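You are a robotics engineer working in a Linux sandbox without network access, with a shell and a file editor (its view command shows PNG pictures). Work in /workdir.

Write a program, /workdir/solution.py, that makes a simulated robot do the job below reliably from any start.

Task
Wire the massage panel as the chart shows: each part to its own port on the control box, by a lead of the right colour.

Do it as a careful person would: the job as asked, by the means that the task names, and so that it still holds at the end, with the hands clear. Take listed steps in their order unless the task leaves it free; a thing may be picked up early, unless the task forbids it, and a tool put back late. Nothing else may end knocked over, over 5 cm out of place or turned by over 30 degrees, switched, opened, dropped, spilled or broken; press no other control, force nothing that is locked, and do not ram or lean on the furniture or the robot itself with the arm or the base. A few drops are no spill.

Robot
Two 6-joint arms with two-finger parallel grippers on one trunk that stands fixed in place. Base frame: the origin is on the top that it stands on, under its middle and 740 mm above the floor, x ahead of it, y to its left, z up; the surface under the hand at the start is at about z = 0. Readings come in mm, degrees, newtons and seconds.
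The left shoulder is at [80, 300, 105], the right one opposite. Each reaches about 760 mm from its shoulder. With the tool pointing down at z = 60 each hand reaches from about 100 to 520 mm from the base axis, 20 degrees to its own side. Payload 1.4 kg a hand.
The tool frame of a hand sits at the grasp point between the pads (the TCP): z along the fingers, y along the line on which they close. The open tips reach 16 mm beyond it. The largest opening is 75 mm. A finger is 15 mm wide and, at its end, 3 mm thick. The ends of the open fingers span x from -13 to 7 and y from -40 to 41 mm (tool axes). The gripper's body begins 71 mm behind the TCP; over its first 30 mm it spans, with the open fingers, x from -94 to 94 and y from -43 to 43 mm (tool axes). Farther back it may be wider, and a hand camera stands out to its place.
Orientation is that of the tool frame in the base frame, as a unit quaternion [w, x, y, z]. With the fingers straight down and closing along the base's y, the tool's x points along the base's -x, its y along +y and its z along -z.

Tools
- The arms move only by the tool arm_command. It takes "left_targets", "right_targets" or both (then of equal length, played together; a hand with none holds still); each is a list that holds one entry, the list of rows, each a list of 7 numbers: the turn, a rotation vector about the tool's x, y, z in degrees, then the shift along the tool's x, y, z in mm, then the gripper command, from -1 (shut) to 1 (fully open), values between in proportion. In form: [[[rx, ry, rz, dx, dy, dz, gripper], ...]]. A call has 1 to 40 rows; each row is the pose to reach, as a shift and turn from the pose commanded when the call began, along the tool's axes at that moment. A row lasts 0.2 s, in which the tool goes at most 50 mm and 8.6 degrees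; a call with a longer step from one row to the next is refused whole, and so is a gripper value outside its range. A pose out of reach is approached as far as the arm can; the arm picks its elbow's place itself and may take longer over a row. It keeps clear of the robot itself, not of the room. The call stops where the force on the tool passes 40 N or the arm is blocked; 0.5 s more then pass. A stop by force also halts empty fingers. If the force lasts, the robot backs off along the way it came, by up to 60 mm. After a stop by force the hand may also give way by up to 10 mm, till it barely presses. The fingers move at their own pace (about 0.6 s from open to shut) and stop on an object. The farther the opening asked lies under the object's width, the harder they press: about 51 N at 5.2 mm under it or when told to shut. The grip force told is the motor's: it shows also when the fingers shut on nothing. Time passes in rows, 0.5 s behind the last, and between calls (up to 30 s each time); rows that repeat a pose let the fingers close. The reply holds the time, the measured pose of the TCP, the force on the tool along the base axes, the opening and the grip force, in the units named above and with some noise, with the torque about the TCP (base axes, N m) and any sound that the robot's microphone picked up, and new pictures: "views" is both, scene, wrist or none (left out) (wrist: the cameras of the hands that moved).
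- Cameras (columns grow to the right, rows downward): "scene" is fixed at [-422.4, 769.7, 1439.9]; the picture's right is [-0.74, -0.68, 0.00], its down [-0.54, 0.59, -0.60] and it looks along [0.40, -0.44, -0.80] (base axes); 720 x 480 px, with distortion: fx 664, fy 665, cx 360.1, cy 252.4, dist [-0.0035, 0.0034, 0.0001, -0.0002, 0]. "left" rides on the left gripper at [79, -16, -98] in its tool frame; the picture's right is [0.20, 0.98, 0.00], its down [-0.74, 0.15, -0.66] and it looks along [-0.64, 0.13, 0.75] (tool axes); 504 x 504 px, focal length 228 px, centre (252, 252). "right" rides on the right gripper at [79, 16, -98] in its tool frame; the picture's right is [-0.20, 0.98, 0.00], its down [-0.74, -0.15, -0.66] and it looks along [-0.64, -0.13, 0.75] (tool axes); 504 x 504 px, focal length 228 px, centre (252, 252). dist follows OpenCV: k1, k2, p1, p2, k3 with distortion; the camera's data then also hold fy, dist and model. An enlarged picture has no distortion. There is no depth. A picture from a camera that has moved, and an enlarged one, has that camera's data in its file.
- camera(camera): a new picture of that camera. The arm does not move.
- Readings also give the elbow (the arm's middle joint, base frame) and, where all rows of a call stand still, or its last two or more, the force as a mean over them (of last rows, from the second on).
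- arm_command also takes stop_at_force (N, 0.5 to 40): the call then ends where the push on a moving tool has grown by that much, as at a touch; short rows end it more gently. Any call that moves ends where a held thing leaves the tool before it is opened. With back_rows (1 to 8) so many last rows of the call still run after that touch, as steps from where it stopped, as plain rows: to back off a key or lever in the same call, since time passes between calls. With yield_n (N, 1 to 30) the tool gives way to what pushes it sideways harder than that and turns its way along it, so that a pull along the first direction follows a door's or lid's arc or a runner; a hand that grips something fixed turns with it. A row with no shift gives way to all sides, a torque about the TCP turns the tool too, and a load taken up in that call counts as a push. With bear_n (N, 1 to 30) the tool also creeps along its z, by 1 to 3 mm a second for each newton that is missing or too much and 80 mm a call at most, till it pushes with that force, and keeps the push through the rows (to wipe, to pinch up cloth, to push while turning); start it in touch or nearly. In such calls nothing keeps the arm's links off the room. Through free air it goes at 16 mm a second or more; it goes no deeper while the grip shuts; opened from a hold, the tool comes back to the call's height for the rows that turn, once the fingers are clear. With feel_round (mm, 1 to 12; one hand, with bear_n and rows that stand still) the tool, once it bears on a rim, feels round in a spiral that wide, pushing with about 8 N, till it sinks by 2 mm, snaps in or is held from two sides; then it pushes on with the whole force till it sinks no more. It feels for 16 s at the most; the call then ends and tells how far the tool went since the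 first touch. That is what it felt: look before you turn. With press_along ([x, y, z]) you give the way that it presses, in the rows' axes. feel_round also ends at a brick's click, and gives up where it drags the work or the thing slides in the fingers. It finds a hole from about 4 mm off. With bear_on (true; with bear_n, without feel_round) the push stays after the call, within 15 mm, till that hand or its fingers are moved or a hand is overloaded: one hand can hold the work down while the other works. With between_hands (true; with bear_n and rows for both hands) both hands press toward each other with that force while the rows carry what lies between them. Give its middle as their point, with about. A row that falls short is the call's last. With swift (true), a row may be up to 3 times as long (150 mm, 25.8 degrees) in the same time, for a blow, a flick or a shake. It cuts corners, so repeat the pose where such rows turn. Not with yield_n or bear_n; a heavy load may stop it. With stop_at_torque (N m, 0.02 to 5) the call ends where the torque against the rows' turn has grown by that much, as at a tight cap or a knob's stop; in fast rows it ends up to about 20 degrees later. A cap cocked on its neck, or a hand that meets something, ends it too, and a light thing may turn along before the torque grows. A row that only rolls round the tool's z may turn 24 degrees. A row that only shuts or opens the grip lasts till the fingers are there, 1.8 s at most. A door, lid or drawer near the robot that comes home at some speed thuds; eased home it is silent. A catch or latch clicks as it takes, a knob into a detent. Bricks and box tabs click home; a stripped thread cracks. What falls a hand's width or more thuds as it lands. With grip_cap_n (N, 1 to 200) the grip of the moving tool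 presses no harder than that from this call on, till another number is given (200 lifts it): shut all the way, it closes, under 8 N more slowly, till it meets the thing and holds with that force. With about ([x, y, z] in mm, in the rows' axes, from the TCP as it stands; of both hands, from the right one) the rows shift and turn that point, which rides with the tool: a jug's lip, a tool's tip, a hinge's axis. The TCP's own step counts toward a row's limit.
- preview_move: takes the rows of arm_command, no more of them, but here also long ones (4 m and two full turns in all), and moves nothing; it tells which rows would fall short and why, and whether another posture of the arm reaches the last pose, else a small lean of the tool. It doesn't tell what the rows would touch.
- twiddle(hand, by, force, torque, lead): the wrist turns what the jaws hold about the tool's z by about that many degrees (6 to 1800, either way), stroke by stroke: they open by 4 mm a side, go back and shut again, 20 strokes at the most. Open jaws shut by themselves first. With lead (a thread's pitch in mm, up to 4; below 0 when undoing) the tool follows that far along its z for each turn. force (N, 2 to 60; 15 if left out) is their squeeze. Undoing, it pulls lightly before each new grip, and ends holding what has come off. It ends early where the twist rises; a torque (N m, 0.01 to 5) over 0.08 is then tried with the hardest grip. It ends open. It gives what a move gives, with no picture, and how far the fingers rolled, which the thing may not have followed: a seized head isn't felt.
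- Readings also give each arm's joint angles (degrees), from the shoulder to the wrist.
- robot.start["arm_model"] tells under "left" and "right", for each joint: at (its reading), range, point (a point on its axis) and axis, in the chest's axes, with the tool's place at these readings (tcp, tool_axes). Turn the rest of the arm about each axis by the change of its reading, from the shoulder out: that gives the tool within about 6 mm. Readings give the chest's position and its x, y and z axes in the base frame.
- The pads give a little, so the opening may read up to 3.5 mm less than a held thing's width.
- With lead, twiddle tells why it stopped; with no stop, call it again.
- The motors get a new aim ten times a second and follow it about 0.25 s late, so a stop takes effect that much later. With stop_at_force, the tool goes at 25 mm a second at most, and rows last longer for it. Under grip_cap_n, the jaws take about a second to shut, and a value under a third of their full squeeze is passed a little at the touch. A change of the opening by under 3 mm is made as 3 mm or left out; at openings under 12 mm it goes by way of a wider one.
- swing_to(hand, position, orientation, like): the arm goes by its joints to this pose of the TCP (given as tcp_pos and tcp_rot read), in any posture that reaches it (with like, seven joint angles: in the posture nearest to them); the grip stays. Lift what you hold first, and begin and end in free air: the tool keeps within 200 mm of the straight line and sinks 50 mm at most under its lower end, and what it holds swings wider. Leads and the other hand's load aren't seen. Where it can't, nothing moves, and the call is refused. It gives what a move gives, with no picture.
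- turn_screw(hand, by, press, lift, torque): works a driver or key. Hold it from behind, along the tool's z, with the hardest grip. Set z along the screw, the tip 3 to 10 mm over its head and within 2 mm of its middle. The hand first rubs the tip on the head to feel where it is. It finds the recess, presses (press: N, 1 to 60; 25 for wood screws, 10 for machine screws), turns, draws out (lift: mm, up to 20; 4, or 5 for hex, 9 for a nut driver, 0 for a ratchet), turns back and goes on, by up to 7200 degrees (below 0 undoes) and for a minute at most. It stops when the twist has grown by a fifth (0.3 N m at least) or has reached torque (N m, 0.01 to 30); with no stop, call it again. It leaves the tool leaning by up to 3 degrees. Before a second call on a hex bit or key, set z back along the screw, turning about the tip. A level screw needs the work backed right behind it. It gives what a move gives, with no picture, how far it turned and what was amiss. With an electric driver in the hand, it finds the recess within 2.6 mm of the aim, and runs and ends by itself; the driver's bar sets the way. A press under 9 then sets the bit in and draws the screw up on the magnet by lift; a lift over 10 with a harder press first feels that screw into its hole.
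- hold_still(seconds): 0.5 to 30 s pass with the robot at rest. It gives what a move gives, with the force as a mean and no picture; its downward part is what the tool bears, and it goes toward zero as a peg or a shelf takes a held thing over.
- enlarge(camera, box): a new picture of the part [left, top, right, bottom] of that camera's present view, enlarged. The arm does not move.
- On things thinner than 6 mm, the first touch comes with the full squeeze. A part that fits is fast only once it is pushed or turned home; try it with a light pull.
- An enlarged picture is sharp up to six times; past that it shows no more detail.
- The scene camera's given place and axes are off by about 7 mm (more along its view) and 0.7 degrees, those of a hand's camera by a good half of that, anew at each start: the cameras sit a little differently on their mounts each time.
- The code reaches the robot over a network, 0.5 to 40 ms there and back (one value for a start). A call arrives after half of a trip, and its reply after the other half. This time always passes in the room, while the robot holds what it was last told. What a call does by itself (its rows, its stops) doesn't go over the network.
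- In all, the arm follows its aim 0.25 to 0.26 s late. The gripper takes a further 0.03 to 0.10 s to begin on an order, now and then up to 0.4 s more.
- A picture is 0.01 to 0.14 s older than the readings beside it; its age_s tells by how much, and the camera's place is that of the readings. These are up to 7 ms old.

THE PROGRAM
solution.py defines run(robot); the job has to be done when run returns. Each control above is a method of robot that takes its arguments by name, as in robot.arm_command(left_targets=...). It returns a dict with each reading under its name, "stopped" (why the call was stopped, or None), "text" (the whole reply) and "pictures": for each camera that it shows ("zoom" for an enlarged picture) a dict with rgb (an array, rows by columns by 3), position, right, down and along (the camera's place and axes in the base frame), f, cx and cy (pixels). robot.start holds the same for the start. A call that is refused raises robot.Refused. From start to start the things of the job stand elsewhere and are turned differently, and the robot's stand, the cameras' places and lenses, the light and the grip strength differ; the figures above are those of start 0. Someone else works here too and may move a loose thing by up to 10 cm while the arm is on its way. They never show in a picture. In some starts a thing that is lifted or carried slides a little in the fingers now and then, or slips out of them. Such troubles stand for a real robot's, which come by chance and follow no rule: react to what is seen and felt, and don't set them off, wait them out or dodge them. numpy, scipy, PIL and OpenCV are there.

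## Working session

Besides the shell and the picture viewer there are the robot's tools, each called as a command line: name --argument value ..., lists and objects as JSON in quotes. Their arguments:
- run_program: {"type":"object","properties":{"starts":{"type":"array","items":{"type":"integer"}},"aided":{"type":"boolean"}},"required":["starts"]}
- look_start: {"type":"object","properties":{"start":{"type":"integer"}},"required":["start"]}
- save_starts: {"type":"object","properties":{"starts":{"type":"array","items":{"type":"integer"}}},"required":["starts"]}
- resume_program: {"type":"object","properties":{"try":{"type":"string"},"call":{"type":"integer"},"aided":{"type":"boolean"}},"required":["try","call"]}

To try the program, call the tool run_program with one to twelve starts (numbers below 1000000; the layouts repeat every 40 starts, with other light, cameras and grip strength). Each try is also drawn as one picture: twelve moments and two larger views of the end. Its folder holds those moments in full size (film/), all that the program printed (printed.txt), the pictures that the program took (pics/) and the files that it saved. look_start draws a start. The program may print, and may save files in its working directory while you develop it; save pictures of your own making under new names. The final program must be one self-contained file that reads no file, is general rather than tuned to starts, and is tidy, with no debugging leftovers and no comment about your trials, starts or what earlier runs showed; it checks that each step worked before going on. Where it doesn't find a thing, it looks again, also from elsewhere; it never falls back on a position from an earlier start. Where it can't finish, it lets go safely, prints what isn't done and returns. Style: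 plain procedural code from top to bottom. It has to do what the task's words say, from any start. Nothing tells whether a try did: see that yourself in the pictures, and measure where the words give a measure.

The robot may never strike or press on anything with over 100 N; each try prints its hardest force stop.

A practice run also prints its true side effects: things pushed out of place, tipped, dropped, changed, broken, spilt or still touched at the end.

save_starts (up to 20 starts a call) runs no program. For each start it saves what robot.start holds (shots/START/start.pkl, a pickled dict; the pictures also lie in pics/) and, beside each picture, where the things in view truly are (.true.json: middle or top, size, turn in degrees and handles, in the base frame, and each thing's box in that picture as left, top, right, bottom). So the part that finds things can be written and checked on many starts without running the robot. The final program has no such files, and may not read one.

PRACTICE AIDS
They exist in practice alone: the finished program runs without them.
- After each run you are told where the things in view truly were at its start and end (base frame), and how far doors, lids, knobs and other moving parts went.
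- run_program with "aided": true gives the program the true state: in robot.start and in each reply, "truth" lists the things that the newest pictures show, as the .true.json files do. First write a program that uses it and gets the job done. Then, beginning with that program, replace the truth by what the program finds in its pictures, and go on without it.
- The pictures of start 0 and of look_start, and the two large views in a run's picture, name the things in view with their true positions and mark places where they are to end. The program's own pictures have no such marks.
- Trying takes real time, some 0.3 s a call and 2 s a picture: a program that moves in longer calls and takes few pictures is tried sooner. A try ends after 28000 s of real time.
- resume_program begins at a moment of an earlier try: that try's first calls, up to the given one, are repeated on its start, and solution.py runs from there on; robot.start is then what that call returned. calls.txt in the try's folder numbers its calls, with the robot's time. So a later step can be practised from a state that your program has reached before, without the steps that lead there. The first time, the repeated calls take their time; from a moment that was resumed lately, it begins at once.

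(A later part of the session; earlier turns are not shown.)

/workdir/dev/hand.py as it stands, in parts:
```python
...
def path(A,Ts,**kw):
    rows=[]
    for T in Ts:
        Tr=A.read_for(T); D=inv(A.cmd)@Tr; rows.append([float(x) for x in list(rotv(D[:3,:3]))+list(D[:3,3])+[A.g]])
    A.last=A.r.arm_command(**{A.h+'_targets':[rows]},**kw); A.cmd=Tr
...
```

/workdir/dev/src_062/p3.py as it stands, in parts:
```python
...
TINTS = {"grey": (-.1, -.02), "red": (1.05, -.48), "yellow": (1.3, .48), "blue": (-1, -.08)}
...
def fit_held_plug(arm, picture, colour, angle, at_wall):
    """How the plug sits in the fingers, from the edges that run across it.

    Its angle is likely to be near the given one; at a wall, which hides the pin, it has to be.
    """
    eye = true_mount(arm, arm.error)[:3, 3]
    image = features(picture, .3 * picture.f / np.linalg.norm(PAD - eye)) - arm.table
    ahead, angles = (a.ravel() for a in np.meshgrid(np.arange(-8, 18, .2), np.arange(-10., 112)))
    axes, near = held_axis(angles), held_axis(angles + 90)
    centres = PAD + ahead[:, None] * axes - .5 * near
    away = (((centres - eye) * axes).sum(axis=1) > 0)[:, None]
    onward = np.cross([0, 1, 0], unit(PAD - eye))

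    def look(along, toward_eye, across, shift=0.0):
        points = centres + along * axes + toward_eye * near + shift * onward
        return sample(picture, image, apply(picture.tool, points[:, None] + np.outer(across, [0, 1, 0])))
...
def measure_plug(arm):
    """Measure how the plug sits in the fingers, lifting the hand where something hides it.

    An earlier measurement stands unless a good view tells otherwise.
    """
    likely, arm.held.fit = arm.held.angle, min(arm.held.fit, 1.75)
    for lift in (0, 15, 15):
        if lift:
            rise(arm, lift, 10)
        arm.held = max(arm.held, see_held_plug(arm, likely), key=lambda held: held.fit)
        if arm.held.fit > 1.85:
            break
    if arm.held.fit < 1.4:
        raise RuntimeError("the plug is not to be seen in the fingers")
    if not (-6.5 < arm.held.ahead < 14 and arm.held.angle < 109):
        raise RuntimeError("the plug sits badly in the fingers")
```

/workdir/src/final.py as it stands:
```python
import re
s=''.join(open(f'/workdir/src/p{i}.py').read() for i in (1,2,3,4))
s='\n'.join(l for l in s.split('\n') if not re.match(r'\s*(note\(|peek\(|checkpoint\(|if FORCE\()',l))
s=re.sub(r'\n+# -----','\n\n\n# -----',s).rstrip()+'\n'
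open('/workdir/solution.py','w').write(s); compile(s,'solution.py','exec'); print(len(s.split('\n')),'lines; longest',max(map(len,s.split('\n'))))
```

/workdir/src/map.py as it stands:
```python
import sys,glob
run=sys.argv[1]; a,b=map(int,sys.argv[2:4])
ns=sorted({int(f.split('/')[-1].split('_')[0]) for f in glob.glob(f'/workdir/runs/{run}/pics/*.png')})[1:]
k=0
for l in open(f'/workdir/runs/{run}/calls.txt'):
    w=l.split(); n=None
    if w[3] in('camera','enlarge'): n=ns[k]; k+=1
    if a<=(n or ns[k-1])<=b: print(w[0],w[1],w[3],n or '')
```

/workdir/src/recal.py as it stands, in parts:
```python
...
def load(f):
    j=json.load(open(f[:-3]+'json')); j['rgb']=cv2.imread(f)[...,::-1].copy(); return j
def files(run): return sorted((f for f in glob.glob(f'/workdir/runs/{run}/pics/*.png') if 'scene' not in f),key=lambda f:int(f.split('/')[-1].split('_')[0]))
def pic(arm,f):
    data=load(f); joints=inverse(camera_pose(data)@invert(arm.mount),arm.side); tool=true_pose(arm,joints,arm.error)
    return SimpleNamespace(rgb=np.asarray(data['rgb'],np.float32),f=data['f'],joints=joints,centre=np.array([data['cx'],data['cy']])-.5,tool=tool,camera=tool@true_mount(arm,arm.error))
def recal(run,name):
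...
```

View /workdir/pics/m1.png

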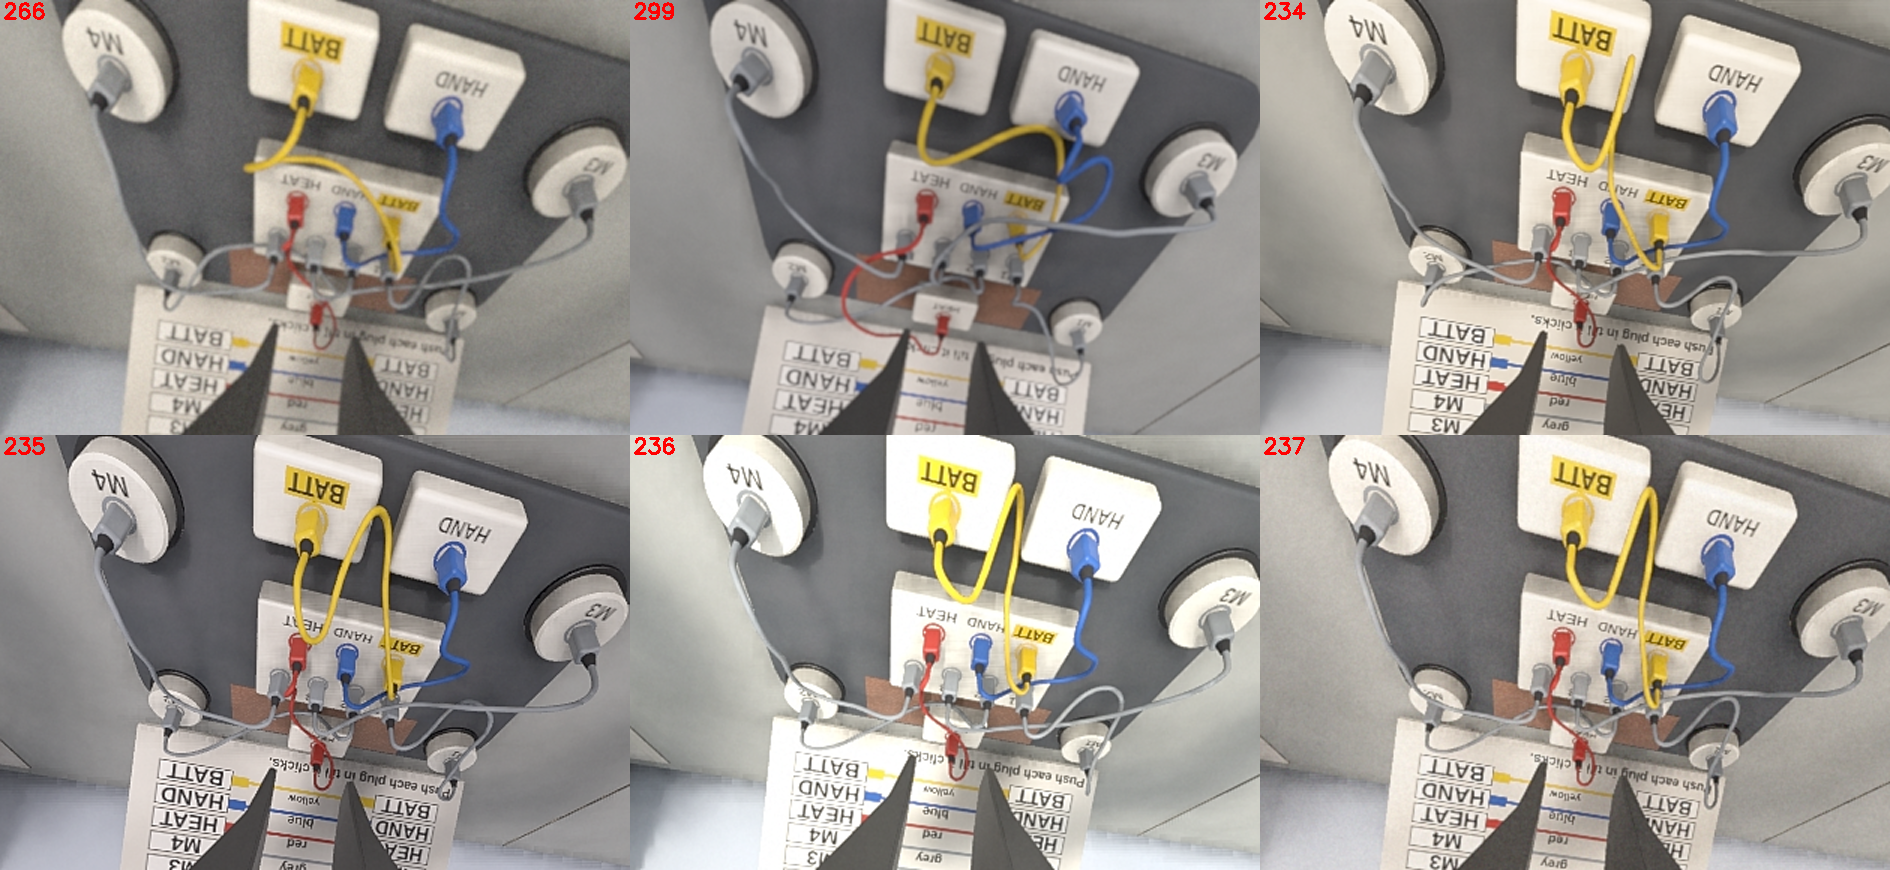

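View /workdir/pics/m2.png

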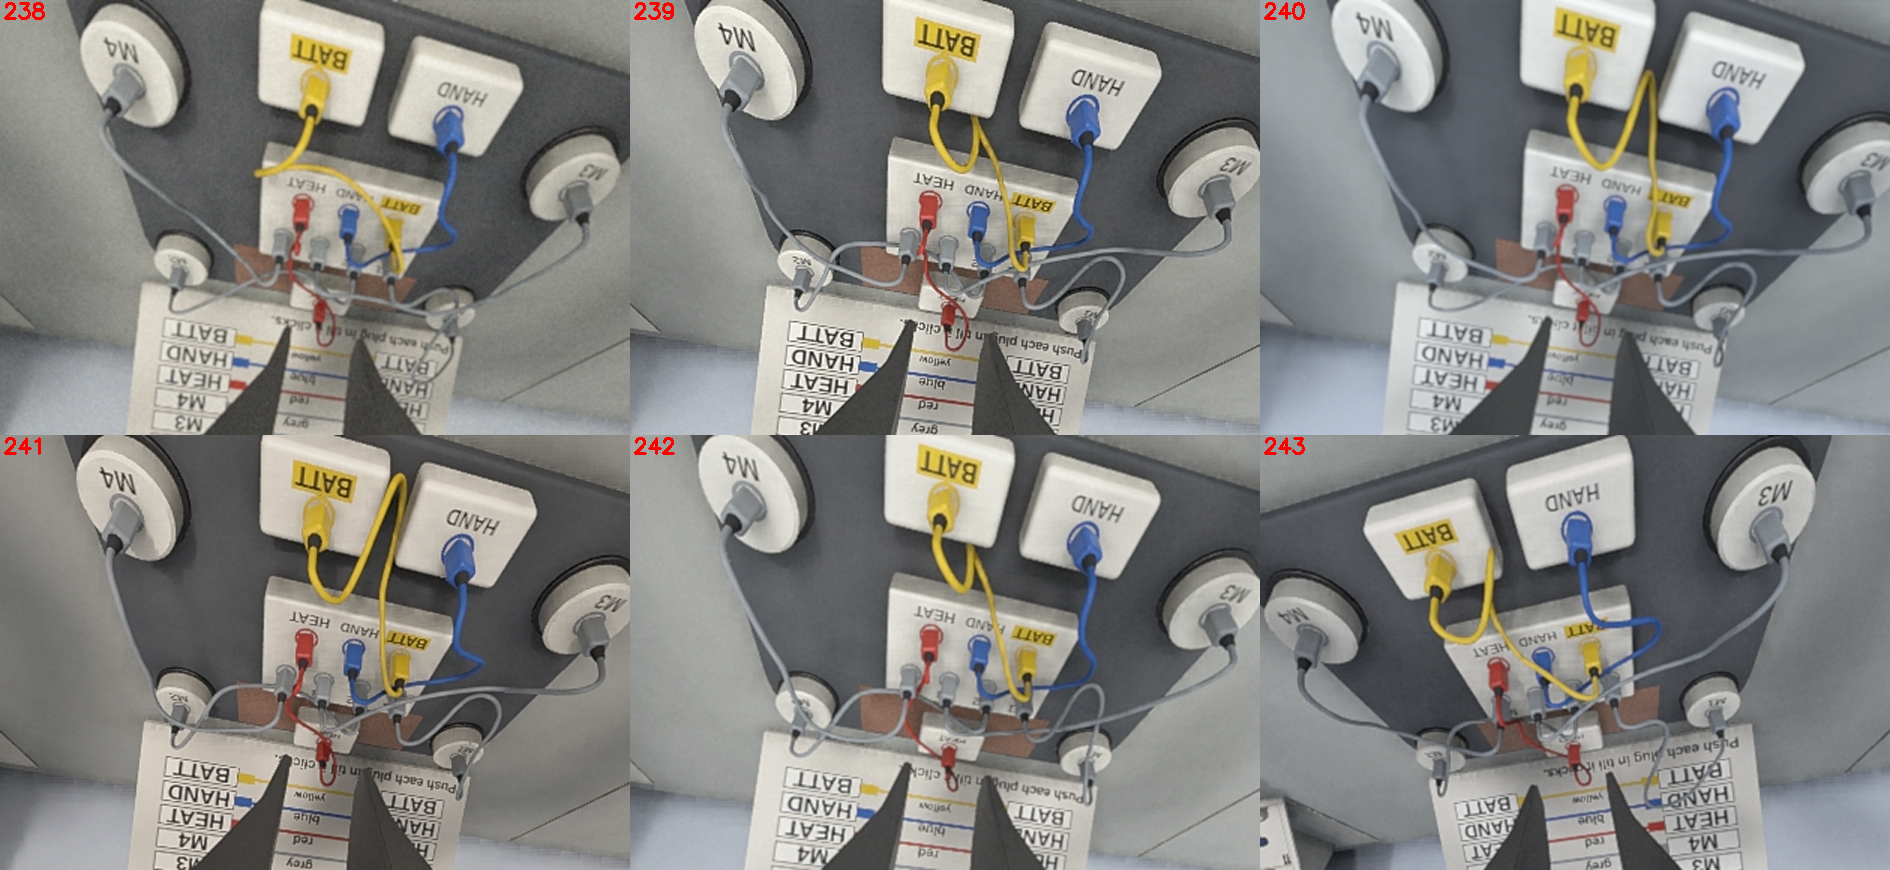

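```bash
cd /workdir/src; cat sq.py | head -14; for r in 235 240; do ls ../runs/062_start$r/pics | grep png | sort -n | awk -F_ '$1>55 && $1<200' | tr '\n' ' '; echo; done; python3 sq.py 062_start235 7 260 66 150; cp ../pics/m.png ../pics/m1.png;  python3 sq.py 062_start240 7 260 66 150; cp ../pics/m.png ../pics/m2.png
```

```text
import sys,glob,cv2,numpy as np
# seq.py RUN cols size from to [step]
run=sys.argv[1]; cols,size,a,b=map(int,sys.argv[2:6]); ims=[]
for f in sorted(glob.glob(f'/workdir/runs/{run}/pics/*.png'),key=lambda f:int(f.split('/')[-1].split('_')[0])):
    n=int(f.split('/')[-1].split('_')[0])
    if a<=n<=b and 'scene' not in f:
        im=cv2.resize(cv2.imread(f),(size,size),interpolation=cv2.INTER_AREA); im=(255*(im/255)**.8).astype('u1'); cv2.putText(im,str(n),(3,14),0,.5,(0,255,255),1); ims.append(im)
print(len(ims))
while len(ims)%cols: ims.append(0*ims[0])
cv2.imwrite('/workdir/pics/m.png',np.vstack([np.hstack(ims[i:i+cols]) for i in range(0,len(ims),cols)]))
058_left.png 061_zoom.png 063_zoom.png 070_zoom.png 073_zoom.png 075_zoom.png 077_zoom.png 088_zoom.png 090_zoom.png 092_zoom.png 094_zoom.png 097_zoom.png 100_zoom.png 108_zoom.png 111_zoom.png 115_zoom.png 118_zoom.png 122_zoom.png 127_zoom.png 129_zoom.png 131_zoom.png 133_zoom.png 138_zoom.png 141_zoom.png 146_zoom.png 148_zoom.png 167_left.png 170_zoom.png 173_zoom.png 179_zoom.png 181_zoom.png 184_zoom.png 186_zoom.png 195_zoom.png 198_zoom.png 
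058_left.png 061_zoom.png 063_zoom.png 070_zoom.png 073_zoom.png 075_zoom.png 077_zoom.png 088_zoom.png 090_zoom.png 092_zoom.png 096_zoom.png 104_zoom.png 118_left.png 120_left.png 123_zoom.png 125_zoom.png 132_zoom.png 134_zoom.png 136_zoom.png 138_zoom.png 147_zoom.png 149_zoom.png 151_zoom.png 155_zoom.png 162_zoom.png 166_zoom.png 169_zoom.png 180_zoom.png 182_zoom.png 186_zoom.png 193_zoom.png 195_zoom.png 199_zoom.png 
23
19
```

View /workdir/pics/m1.png

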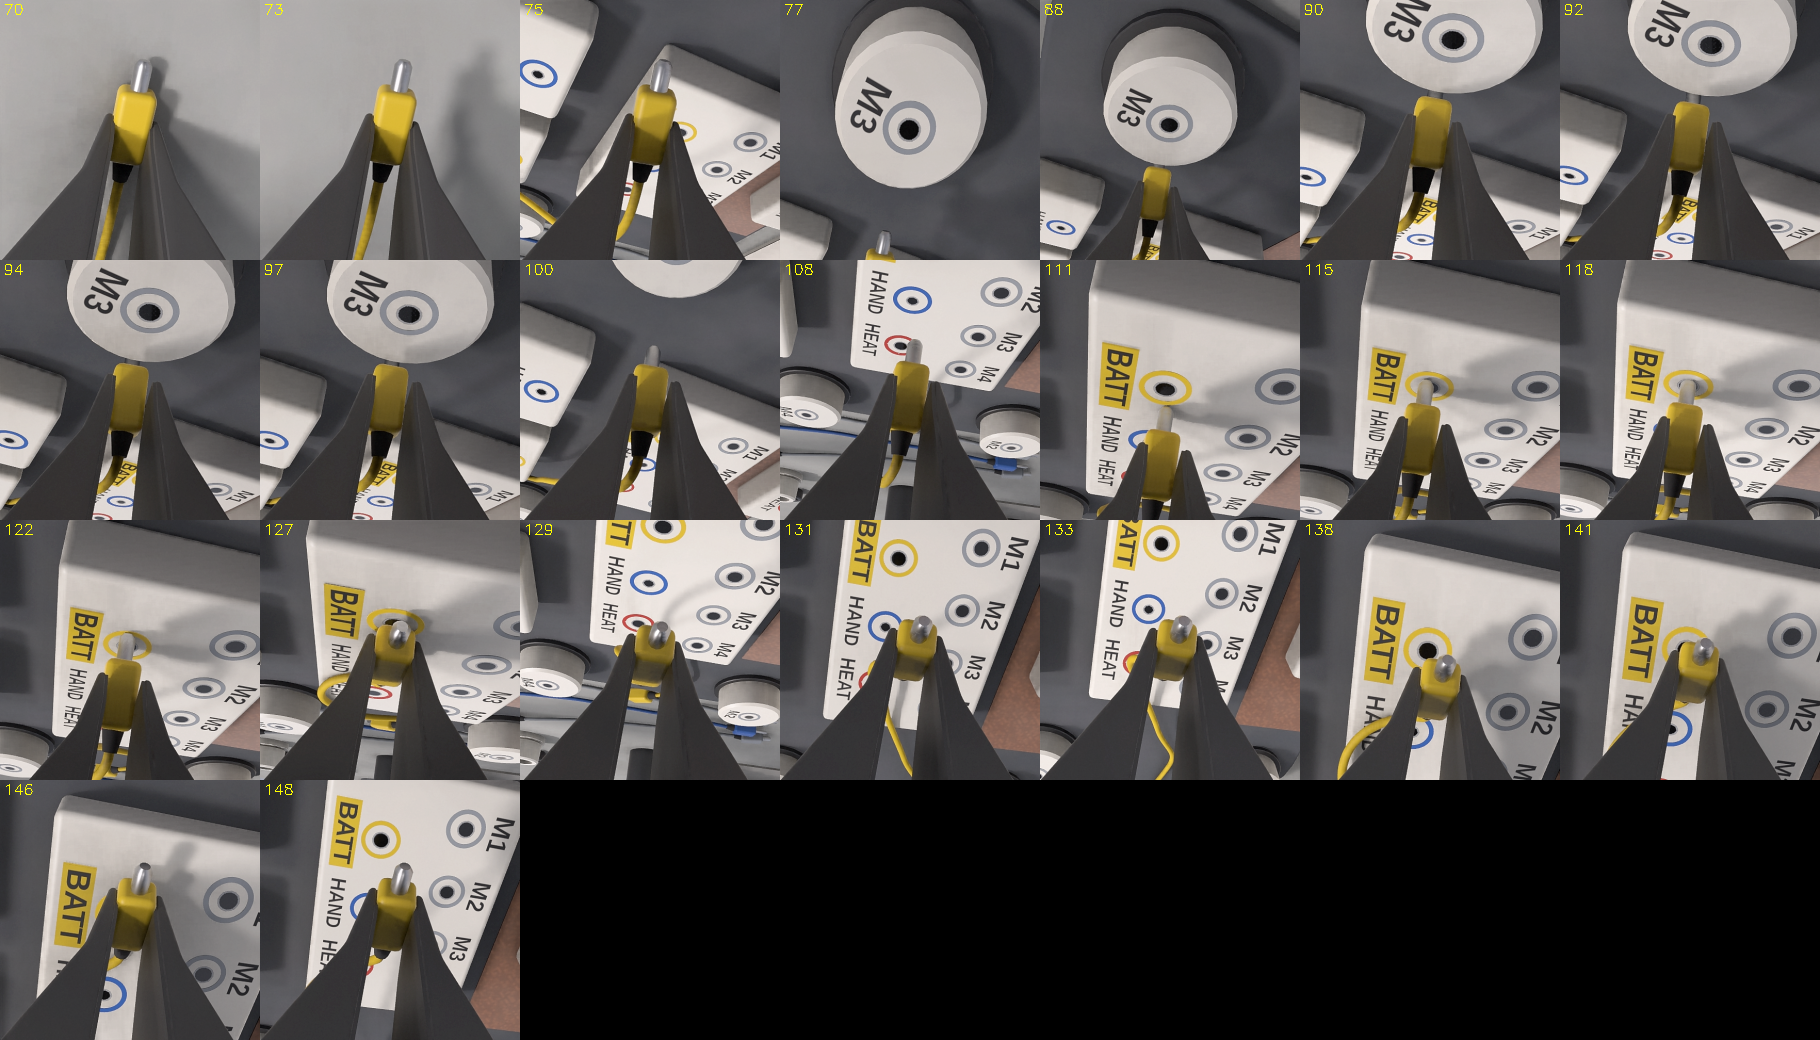

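View /workdir/pics/m2.png

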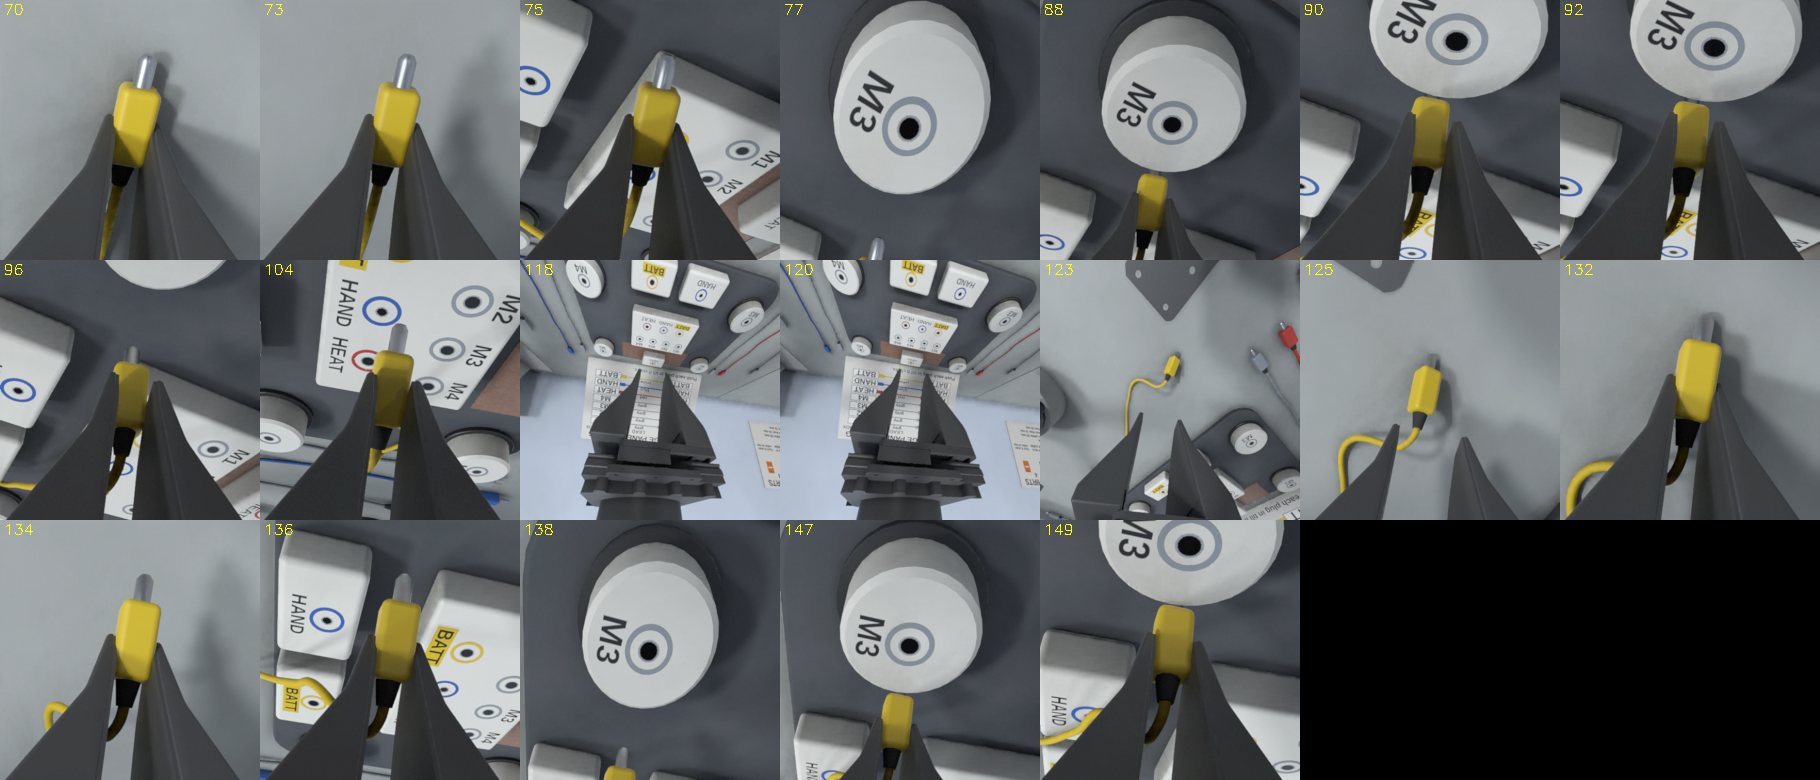

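```bash
cd /workdir/src; cat recal.py; cat hf3.py | head -30; python3 recal.py 062_start235 left | tail -2
```

```text
exec(open('/workdir/src/off.py').read())
import json,pickle
def load(f):
    j=json.load(open(f[:-3]+'json')); j['rgb']=cv2.imread(f)[...,::-1].copy(); return j
def files(run): return sorted((f for f in glob.glob(f'/workdir/runs/{run}/pics/*.png') if 'scene' not in f),key=lambda f:int(f.split('/')[-1].split('_')[0]))
def pic(arm,f):
    data=load(f); joints=inverse(camera_pose(data)@invert(arm.mount),arm.side); tool=true_pose(arm,joints,arm.error)
    return SimpleNamespace(rgb=np.asarray(data['rgb'],np.float32),f=data['f'],joints=joints,centre=np.array([data['cx'],data['cy']])-.5,tool=tool,camera=tool@true_mount(arm,arm.error))
def recal(run,name):
    global take_picture,set_gap,reading,tool_now
    st=int(run.split('start')[1])%40; side=1 if name=='left' else -1
    start=pickle.load(open(f'/workdir/shots/{st if st<30 else 0}/start.pkl','rb'))
    arm=new_arm(SimpleNamespace(start=start),name); arm.robot=None
    C=json.load(open('/workdir/src/centres.json'))[str(st)]; arm.usual[6:8]=arm.error[6:8]=-np.array(C)
    fs=[f for f in files(run)[2:40]]; last=None; zooms=[]
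    for f in fs:
        if f.endswith(name+'.png') and not zooms:
            take_picture=lambda arm,*a: pic(arm,f)
            learn_from_panel(arm); last=name
        elif 'zoom' in f and last==name and len(arm.views)>3: zooms.append(f)
        elif 'zoom' not in f: last=None
        if len(zooms)==2: break
    it=iter(zooms); g=[0]
    take_picture=lambda arm,*a: pic(arm,next(it)); set_gap=lambda arm,gap:g.__setitem__(0,gap); reading=lambda arm,w:g[0]; tool_now=lambda arm:np.eye(4)
    print(len(arm.views),zooms,learn_from_fingertips(arm),arm.error.round(1))
    arm.lens={k:v for k,v in arm.lens.items()}; arm.reply=None
    return arm
if __name__=='__main__':
    arm=recal(sys.argv[1],sys.argv[2]); pickle.dump(arm,open(f'/workdir/dev/arm_{sys.argv[1]}_{sys.argv[2]}.pkl','wb'))
exec(open('/workdir/src/recal.py').read().split("if __name__")[0])
run,name,colour,angle=sys.argv[1:5]; arm=pickle.load(open(f'/workdir/dev/arm_{run}_{name}.pkl','rb')); ims=[]
for n in sys.argv[5:]:
    f=glob.glob(f'/workdir/runs/{run}/pics/{int(n):03d}_zoom.png')[0]; p=pic(arm,f); h=fit_held_plug(arm,p,colour,float(angle),False); g=fit_held_plug(arm,p,colour,35.,False)
    print(n,h.angle,round(h.ahead,1),round(h.fit,2),'|',g.angle,round(g.ahead,1),round(g.fit,2))
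    im=np.ascontiguousarray((255*(p.rgb[...,::-1]/255)**.6).astype('u1')); c=apply(p.tool,h.tip-nose(colour)*held_axis(h.angle)); draw(im,p,colour,c,p.tool[:3,:3]@held_axis(h.angle))
    im=cv2.resize(im[160:420,190:330],None,fx=1.6,fy=1.6); cv2.putText(im,n,(3,14),0,.5,(0,255,255),1); ims.append(im)
while len(ims)%8: ims.append(0*ims[0])
cv2.imwrite('/workdir/pics/m.png',np.vstack([np.hstack(ims[i:i+8]) for i in range(0,len(ims),8)]))Traceback (most recent call last):
  File "/workdir/src/recal.py", line 29, in <module>
    arm=recal(sys.argv[1],sys.argv[2]); pickle.dump(arm,open(f'/workdir/dev/arm_{sys.argv[1]}_{sys.argv[2]}.pkl','wb'))
  File "/workdir/src/recal.py", line 14, in recal
    C=json.load(open('/workdir/src/centres.json'))[str(st)]; arm.usual[6:8]=arm.error[6:8]=-np.array(C)
      ~~~~~~~~~~~~~~~~~~~~~~~~~~~~~~~~~~~~~~~~~~~~^^^^^^^^^
KeyError: '35'
```

```bash
cd /workdir/src; python3 - <<'E'
import json
c=json.load(open('centres.json'))
for k in range(34,40): c[str(k)]=[381,33]
json.dump(c,open('centres.json','w'))
E
python3 recal.py 062_start235 left | tail -1 | cut -c1-40; python3 recal.py 062_start240 left | tail -1 | cut -c1-40; python3 hf3.py 062_start240 left yellow 17 75 96 104; python3 hf3.py 062_start235 left yellow 17 75 100 108 127 129 131 133 146 148; python3 map.py 062_start235 100 170 | head -60
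```

```text
8 ['/workdir/runs/062_start235/pics/025_
8 ['/workdir/runs/062_start240/pics/025_
75 78.0 6.6 2.85 | 78.0 6.6 2.85
96 20.0 1.0 2.64 | 20.0 1.0 2.64
104 75.0 5.2 1.86 | 32.0 3.8 1.8
75 79.0 6.2 2.8 | 79.0 6.2 2.8
100 23.0 0.4 2.66 | 23.0 0.4 2.66
108 27.0 1.4 2.5 | 27.0 1.4 2.5
127 2.0 10.4 1.95 | 2.0 10.4 1.95
129 -10.0 7.0 1.92 | -10.0 7.0 1.92
131 -8.0 5.6 1.82 | -8.0 5.6 1.82
133 -10.0 7.4 1.87 | -10.0 7.4 1.87
146 99.0 0.8 2.55 | 99.0 0.8 2.55
148 100.0 0.8 2.38 | 100.0 0.8 2.38
83 110.3 enlarge 100
84 115.0 arm_command 
85 119.5 arm_command 
86 120.8 arm_command 
87 125.4 arm_command 
88 126.9 arm_command 
89 126.9 enlarge 108
90 128.1 arm_command 
91 131.1 arm_command 
92 131.1 enlarge 111
93 132.4 arm_command 
94 135.1 arm_command 
95 135.1 enlarge 115
96 136.3 arm_command 
97 138.8 arm_command 
98 138.8 enlarge 118
99 139.9 arm_command 
100 142.2 arm_command 
101 142.2 enlarge 122
102 144.4 arm_command 
103 147.3 arm_command 
104 148.4 arm_command 
105 148.4 enlarge 127
106 151.5 arm_command 
107 151.5 enlarge 129
108 153.7 arm_command 
109 153.7 enlarge 131
110 154.8 arm_command 
111 154.8 enlarge 133
112 156.4 arm_command 
113 157.2 arm_command 
114 160.1 arm_command 
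115 160.1 enlarge 138
116 161.0 arm_command 
117 163.1 arm_command 
118 163.1 enlarge 141
119 165.3 arm_command 
120 168.2 arm_command 
121 169.3 arm_command 
122 169.3 enlarge 146
123 172.4 arm_command 
124 172.4 enlarge 148
125 173.6 arm_command 
126 178.2 arm_command 
127 181.3 arm_command 
128 185.8 arm_command 
129 187.1 arm_command 
130 187.8 arm_command 
131 188.5 arm_command 
132 189.2 arm_command 
133 190.0 arm_command 
134 190.7 arm_command 
135 191.8 arm_command 
136 193.1 arm_command 
137 194.6 arm_command 
138 195.7 arm_command 
139 199.1 arm_command 
140 199.1 camera 167
141 205.0 arm_command 
142 205.7 arm_command 
```

```bash
cd /workdir/src; nproc; cat > wl.py <<'E'
exec(open('/workdir/src/recal.py').read().split("if __name__")[0])
import os,io,contextlib
run=sys.argv[1]; arms={}
for n in ('left','right'):
    p=f'/workdir/dev/arm_{run}_{n}.pkl'
    try:
        if not os.path.exists(p):
            with contextlib.redirect_stdout(io.StringIO()): a=recal(run,n)
            pickle.dump(a,open(p,'wb'))
        arms[n]=pickle.load(open(p,'rb'))
    except Exception as e: pass
fs=files(run); J=[json.load(open(f[:-3]+'json')) for f in fs]; Z=[j['f']/228 for j in J]
num=lambda f:int(f.split('/')[-1].split('_')[0])
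def fit(i,angle,colour=None):
    name='left' if J[i]['right'][2]<0 else 'right'
    if name not in arms: return None
    arm=arms[name]; p=pic(arm,fs[i])
    return max((fit_held_plug(arm,p,c,angle,False) for c in ([colour] if colour else TINTS)),key=lambda h:h.fit),p
wall=lambda i:abs(Z[i]/Z0-2.6)<.05
Z0=np.median([z for z,f in zip(Z,fs) if 'zoom' not in f])
for i in range(1,len(fs)-8):
    if wall(i) and wall(i+1) and Z[i-1]>3.3:
        r=fit(i-1,70.)
        if not r: continue
        a,p=r; k=i+2; z0=J[k]['position'][2]
        while J[k]['position'][2]<z0+20: k+=1
        b,_=fit(k,17.,a.colour); c,_=fit(k+1,b.angle,a.colour)
        print(run[9:],num(fs[i]),a.colour,'l' if J[i]['right'][2]<0 else 'r',k-i-2,' | '.join(f'{h.angle:.0f} {h.ahead:.1f} {h.fit:.2f}' for h in (a,b,c)))
E
time (for r in 266 299 234 235 236 237 238 239 240 241 242 243; do echo 062_start$r; done | OMP_NUM_THREADS=1 xargs -P 6 -n1 python3 wl.py > /tmp/wl.txt 2>/tmp/wl.err); wc -l /tmp/wl.txt; tail -3 /tmp/wl.err; sort -k6 -n /tmp/wl.txt | awk '{d=$11-$7; e=$14-$10; if (d<-2.5 || e>3 || e<-3) print $0, "  d="d, "e="e}'
```

```text
2
151 /tmp/wl.txt
    b,_=fit(k,17.,a.colour); c,_=fit(k+1,b.angle,a.colour)
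                             ^^^
TypeError: cannot unpack non-iterable NoneType object
238 599 grey l 2 66 5.8 2.31 | 18 2.8 2.32 | 19 3.0 2.27   d=-3 e=1
239 719 red r 1 66 3.2 2.62 | 28 0.2 2.67 | 28 0.4 2.52   d=-3 e=0
239 775 grey r 2 66 7.2 2.21 | 17 3.8 2.50 | 17 3.8 2.50   d=-3.4 e=0
243 370 grey l 2 66 5.0 2.38 | 16 1.0 2.62 | 17 1.0 2.52   d=-4 e=1
238 373 grey l 2 67 7.0 2.58 | 18 4.0 2.64 | 18 4.0 2.67   d=-3 e=0
242 604 grey l 2 67 6.8 2.47 | 16 3.8 2.30 | 15 3.8 2.37   d=-3 e=-1
240 478 grey l 1 68 6.6 2.39 | 16 2.4 2.35 | 16 2.4 2.40   d=-4.2 e=0
266 608 grey l 2 68 4.6 2.29 | 14 2.0 2.36 | 14 2.0 2.35   d=-2.6 e=0
237 627 grey l 3 69 1.6 2.32 | 15 -1.6 2.29 | 15 -1.4 2.29   d=-3.2 e=0
241 262 blue l 2 69 8.0 2.46 | 20 4.6 2.59 | 20 4.6 2.85   d=-3.4 e=0
299 466 grey l 2 69 7.2 2.53 | 10 3.8 2.58 | 10 4.0 2.58   d=-3.4 e=0
241 717 red r 1 70 6.2 2.68 | 25 3.0 2.73 | 25 3.0 2.63   d=-3.2 e=0
243 478 grey r 2 70 7.6 2.51 | 17 3.8 2.61 | 17 3.8 2.58   d=-3.8 e=0
266 912 grey r 2 70 5.6 2.46 | 14 1.6 2.08 | 14 1.8 2.09   d=-4 e=0
235 186 yellow l 2 71 6.2 2.89 | 23 3.0 2.76 | 23 2.8 2.70   d=-3.2 e=0
241 834 grey r 2 71 3.8 2.29 | 14 -2.2 2.15 | 14 -2.4 1.90   d=-6 e=0
237 512 grey r 2 72 7.0 2.50 | 14 2.8 2.67 | 15 2.8 2.72   d=-4.2 e=1
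240 909 grey r 3 72 4.8 2.30 | 16 -0.4 2.14 | 17 -0.4 2.13   d=-5.2 e=1
237 451 grey l 1 73 5.8 2.36 | 12 -5.4 1.78 | 17 1.8 2.47   d=-11.2 e=5
241 487 grey r 1 73 6.0 2.34 | 17 1.0 2.57 | 18 1.0 2.60   d=-5 e=1
242 313 grey l 1 73 6.4 2.30 | 13 2.0 2.40 | 13 2.0 2.44   d=-4.4 e=0
242 79 yellow l 1 73 7.0 2.63 | 20 3.4 2.73 | 19 3.6 2.84   d=-3.6 e=-1
266 488 grey r 4 73 2.8 2.51 | 21 -1.2 2.53 | 21 -1.4 2.53   d=-4 e=0
235 519 grey l 1 74 6.0 2.29 | 22 3.0 2.49 | 23 3.0 2.54   d=-3 e=1
239 308 grey l 2 74 5.8 2.17 | 17 1.8 2.57 | 17 2.0 2.37   d=-4 e=0
241 375 grey l 1 74 10.2 2.51 | 21 7.2 2.66 | 21 7.2 2.62   d=-3 e=0
242 438 grey l 1 74 7.8 2.29 | 15 4.4 2.38 | 15 4.4 2.60   d=-3.4 e=0
243 316 grey l 1 74 5.8 2.26 | 20 2.6 2.55 | 20 2.8 2.29   d=-3.2 e=0
266 431 grey l 1 74 5.6 2.36 | 19 1.6 2.34 | 19 1.6 2.46   d=-4 e=0
235 408 grey l 2 75 6.6 2.32 | 13 2.6 2.50 | 14 2.8 2.43   d=-4 e=1
240 368 grey l 2 75 6.4 2.31 | 14 1.2 2.43 | 15 1.4 2.30   d=-5.2 e=1
241 315 grey l 1 75 8.6 2.25 | 15 4.0 2.44 | 15 4.0 2.26   d=-4.6 e=0
241 432 grey l 1 75 5.6 2.36 | 13 -0.6 2.47 | 13 -0.4 2.39   d=-6.2 e=0
266 323 grey l 1 75 7.6 2.28 | 16 3.8 2.42 | 16 4.0 2.31   d=-3.8 e=0
234 317 grey l 2 76 6.8 2.29 | 14 2.6 2.49 | 14 2.8 2.30   d=-4.2 e=0
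234 429 grey l 1 76 7.2 2.34 | 18 3.0 2.49 | 19 3.0 2.63   d=-4.2 e=1
235 855 grey r 1 76 6.8 2.15 | 21 3.4 2.45 | 22 3.4 2.44   d=-3.4 e=1
237 335 grey l 1 76 7.4 2.17 | 19 3.0 2.45 | 19 3.2 2.26   d=-4.4 e=0
237 396 grey l 2 76 8.4 2.51 | 12 4.8 2.65 | 11 5.0 2.69   d=-3.6 e=-1
237 568 grey r 2 76 8.6 2.17 | 17 5.8 2.52 | 18 5.8 2.32   d=-2.8 e=1
237 799 grey r 2 76 6.6 2.16 | 18 2.8 2.49 | 18 3.0 2.58   d=-3.8 e=0
238 485 grey r 2 76 7.0 2.49 | 8 3.4 2.67 | 108 3.4 1.56   d=-3.6 e=100
238 651 red l 1 76 5.4 2.68 | 25 2.8 2.83 | 26 2.8 2.61   d=-2.6 e=1
238 817 grey l 1 76 6.4 2.22 | 21 2.4 2.09 | 22 2.6 2.36   d=-4 e=1
239 423 grey l 1 76 6.8 2.24 | 23 3.0 2.53 | 23 3.2 2.60   d=-3.8 e=0
240 589 grey r 1 76 6.4 2.22 | 17 1.8 2.42 | 17 2.0 2.36   d=-4.6 e=0
240 694 red l 1 76 6.2 2.68 | 23 2.2 2.74 | 24 2.4 2.66   d=-4 e=1
240 77 yellow l 2 76 6.4 2.84 | 20 1.0 2.64 | 75 5.2 1.86   d=-5.4 e=55
241 657 red l 1 76 6.0 2.77 | 15 1.4 2.68 | 15 1.6 2.69   d=-4.6 e=0
243 425 grey l 1 76 6.2 2.20 | 21 2.2 2.50 | 21 2.4 2.24   d=-4 e=0
243 80 yellow l 2 76 7.0 2.53 | 17 3.8 2.92 | 17 3.6 2.70   d=-3.2 e=0
299 291 grey l 1 76 7.2 2.19 | 21 4.0 2.49 | 20 4.0 2.42   d=-3.2 e=-1
299 647 red l 1 76 7.6 2.67 | 21 4.6 2.48 | 26 4.8 2.64   d=-3 e=5
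234 545 grey r 1 77 7.0 2.17 | 15 2.8 2.47 | 15 2.8 2.40   d=-4.2 e=0
234 651 red l 1 77 5.6 2.76 | 19 1.6 2.29 | 23 2.4 2.61   d=-4 e=4
234 83 yellow l 1 77 5.8 2.83 | 18 1.8 2.88 | 18 1.6 2.75   d=-4 e=0
235 466 grey l 2 77 7.4 2.33 | 16 3.4 2.47 | 16 3.4 2.68   d=-4 e=0
235 747 red l 1 77 7.2 2.83 | 19 4.2 2.35 | 23 4.4 2.81   d=-3 e=4
238 542 grey r 1 77 6.8 2.22 | 14 2.6 2.36 | 14 2.6 2.17   d=-4.2 e=0
239 371 grey l 2 77 10.0 2.22 | 14 5.8 2.34 | 15 5.8 2.67   d=-4.2 e=1
240 859 grey r 1 77 6.2 2.22 | 17 1.2 2.42 | 17 1.4 2.34   d=-5 e=0
241 79 yellow l 3 77 7.2 2.76 | 21 1.6 2.62 | 20 1.6 2.61   d=-5.6 e=-1
242 388 grey l 2 77 9.2 2.40 | 18 5.6 2.71 | 15 0.6 1.39   d=-3.6 e=-3
242 547 grey r 1 77 6.4 2.23 | 26 2.6 2.50 | 27 2.8 2.37   d=-3.8 e=1
242 654 red l 1 77 5.8 2.68 | 18 2.2 2.59 | 20 2.6 2.69   d=-3.6 e=2
242 767 grey r 1 77 6.6 2.24 | 24 3.4 2.50 | 25 3.4 2.59   d=-3.2 e=1
266 657 red l 1 77 5.4 2.79 | 20 1.0 2.74 | 21 1.2 2.68   d=-4.4 e=1
234 205 blue r 1 78 5.6 2.70 | 18 2.0 2.66 | 18 2.2 2.81   d=-3.6 e=0
234 822 grey r 1 78 6.8 2.22 | 14 1.8 2.40 | 15 1.8 2.51   d=-5 e=1
235 635 grey r 1 78 7.4 2.01 | 18 2.6 2.40 | 19 2.8 2.37   d=-4.8 e=1
238 430 grey r 1 78 7.8 2.17 | 11 4.0 2.32 | 11 4.0 2.34   d=-3.8 e=0
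239 202 blue r 1 78 6.4 2.74 | 17 3.0 2.67 | 17 3.0 2.69   d=-3.4 e=0
239 552 grey r 1 78 6.8 2.20 | 7 0.4 2.30 | 8 0.6 2.20   d=-6.4 e=1
239 663 red l 1 78 8.2 2.71 | 24 5.6 2.81 | 25 5.4 2.75   d=-2.6 e=1
241 544 grey r 1 78 7.2 2.20 | 17 3.2 2.47 | 18 3.4 2.41   d=-4 e=1
243 200 blue r 1 78 6.2 2.79 | 21 3.4 2.60 | 21 3.4 2.47   d=-2.8 e=0
266 553 grey r 1 78 6.2 2.25 | 5 0.6 2.33 | 6 0.8 2.37   d=-5.6 e=1
266 780 grey r 1 78 4.6 2.29 | 20 1.2 2.46 | 20 1.2 2.16   d=-3.4 e=0
299 406 grey l 2 78 7.4 2.22 | 22 3.8 2.48 | 23 3.6 2.53   d=-3.6 e=1
299 524 grey l 3 78 7.0 2.20 | 21 2.6 2.49 | 22 2.8 2.18   d=-4.4 e=1
235 304 blue r 1 79 5.2 2.77 | 21 1.6 2.59 | 21 1.6 2.45   d=-3.6 e=0
235 77 yellow l 4 79 6.2 2.80 | 23 0.4 2.66 | 27 1.4 2.50   d=-5.8 e=4
238 207 blue r 1 79 8.6 2.62 | 21 5.4 2.69 | 21 5.4 2.37   d=-3.2 e=0
239 496 grey r 2 79 7.6 2.52 | 16 0.2 2.61 | 16 0.2 2.52   d=-7.4 e=0
239 830 grey r 2 79 5.0 2.40 | 17 0.4 2.16 | 18 0.4 2.00   d=-4.6 e=1
240 256 blue r 1 79 7.0 2.74 | 20 3.8 2.66 | 20 3.8 2.81   d=-3.2 e=0
241 208 blue r 1 79 7.4 2.76 | 18 3.8 2.65 | 19 4.0 2.71   d=-3.6 e=1
241 779 grey r 1 79 5.2 2.35 | 2 -6.0 2.10 | 17 0.4 2.46   d=-11.2 e=15
242 200 blue r 1 79 7.0 2.77 | 26 4.2 2.65 | 26 4.4 2.69   d=-2.8 e=0
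243 529 grey r 1 79 7.2 2.19 | 21 4.0 2.53 | 23 4.0 2.44   d=-3.2 e=2
243 746 grey r 1 79 8.2 2.23 | 17 4.6 2.49 | 18 4.6 2.51   d=-3.6 e=1
235 914 grey r 3 80 5.2 2.51 | 16 1.4 2.18 | 16 1.4 2.23   d=-3.8 e=0
237 681 red l 1 80 8.2 2.47 | 1 -8.0 2.39 | 13 2.8 2.68   d=-16.2 e=12
239 142 yellow r 2 80 5.2 2.77 | 18 2.0 2.73 | 18 1.8 2.77   d=-3.2 e=0
239 78 yellow l 2 80 6.8 2.72 | 19 2.2 2.82 | 18 2.0 2.77   d=-4.6 e=-1
299 60 yellow l 2 80 6.2 2.83 | 17 2.2 2.62 | 18 2.0 2.91   d=-4 e=1
234 880 grey r 2 82 7.2 2.44 | 13 1.2 2.11 | 13 1.0 2.24   d=-6 e=0
266 84 yellow r 1 82 7.0 2.87 | 9 2.8 2.73 | 10 3.0 2.84   d=-4.2 e=1
237 97 yellow l 3 83 9.8 1.97 | 20 4.2 2.73 | 20 3.8 2.61   d=-5.6 e=0
238 85 yellow r 2 83 6.8 2.75 | 18 3.6 2.86 | 18 3.6 2.84   d=-3.2 e=0
240 752 red r 1 83 5.6 2.59 | 33 2.8 2.62 | 34 3.0 2.43   d=-2.8 e=1
242 141 yellow r 2 83 7.0 2.91 | 13 2.6 2.76 | 13 2.4 2.70   d=-4.4 e=0
234 147 yellow r 1 84 6.4 2.91 | 16 1.4 2.77 | 16 1.0 2.72   d=-5 e=0
243 796 grey r 3 84 7.4 2.50 | 15 3.6 2.18 | 15 3.6 2.25   d=-3.8 e=0
235 247 yellow r 2 85 4.0 2.54 | 18 1.2 2.79 | 18 0.8 2.78   d=-2.8 e=0
299 348 grey l 2 85 9.0 2.45 | 23 5.6 2.26 | 24 5.6 2.23   d=-3.4 e=1
237 855 grey r 1 86 8.8 2.17 | 23 5.4 2.46 | 23 5.4 2.37   d=-3.4 e=0
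237 740 red r 1 87 4.8 2.59 | 38 2.2 2.70 | 38 2.4 2.41   d=-2.6 e=0
241 147 yellow r 2 90 3.0 2.46 | 11 -0.8 2.85 | 10 -1.0 2.66   d=-3.8 e=-1
299 591 grey l 4 90 2.6 2.23 | 18 -2.8 2.27 | 18 -2.8 2.18   d=-5.4 e=0
235 578 grey r 2 91 5.4 2.38 | 13 0.8 2.62 | 13 0.8 2.58   d=-4.6 e=0
240 535 grey r 2 92 6.2 2.29 | 12 0.2 2.58 | 12 0.2 2.54   d=-6 e=0
240 201 yellow r 1 94 7.2 2.58 | 17 2.8 2.63 | 17 2.4 2.75   d=-4.4 e=0
real	1m9.557s
user	2m15.519s
sys	0m2.207s
```

```bash
cd /workdir/src; cp /tmp/wl.txt /tmp/wl0.txt; sed -i 's/np.arange(-10., 112)/np.arange(-10., 132)/' p3.py; python3 hf3.py 062_start235 left yellow 27 127 129 131 133 146 148;  for r in 266 299 234 235 236 237 238 239 240 241 242 243; do echo 062_start$r; done | OMP_NUM_THREADS=1 xargs -P 2 -n1 python3 wl.py > /tmp/wl.txt 2>/tmp/wl.err; diff <(sort /tmp/wl0.txt) <(sort /tmp/wl.txt)
```

```text
127 2.0 10.4 1.95 | 2.0 10.4 1.95
129 -10.0 7.0 1.92 | -10.0 7.0 1.92
131 -8.0 5.6 1.82 | -8.0 5.6 1.82
133 -10.0 7.4 1.87 | -10.0 7.4 1.87
146 99.0 0.8 2.55 | 99.0 0.8 2.55
148 100.0 0.8 2.38 | 100.0 0.8 2.38
```

```bash
cd /workdir/src; sed -i 's/np.arange(-10., 132)/np.arange(-10., 112)/; s/if not (-6.5 < arm.held.ahead < 14 and arm.held.angle < 109):/if not (-6.5 < arm.held.ahead < 14 and -4 < arm.held.angle < 109):/' p3.py; python3 final.py; diff ../dev/final_062.py ../solution.py; cp ../solution.py ../dev/final_063.py; mkdir -p ../dev/src_063; cp p[1-4].py ../dev/src_063/
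```

```text
1785 lines; longest 117
993c993
<     if not (-6.5 < arm.held.ahead < 14 and arm.held.angle < 109):
---
>     if not (-6.5 < arm.held.ahead < 14 and -4 < arm.held.angle < 109):
```

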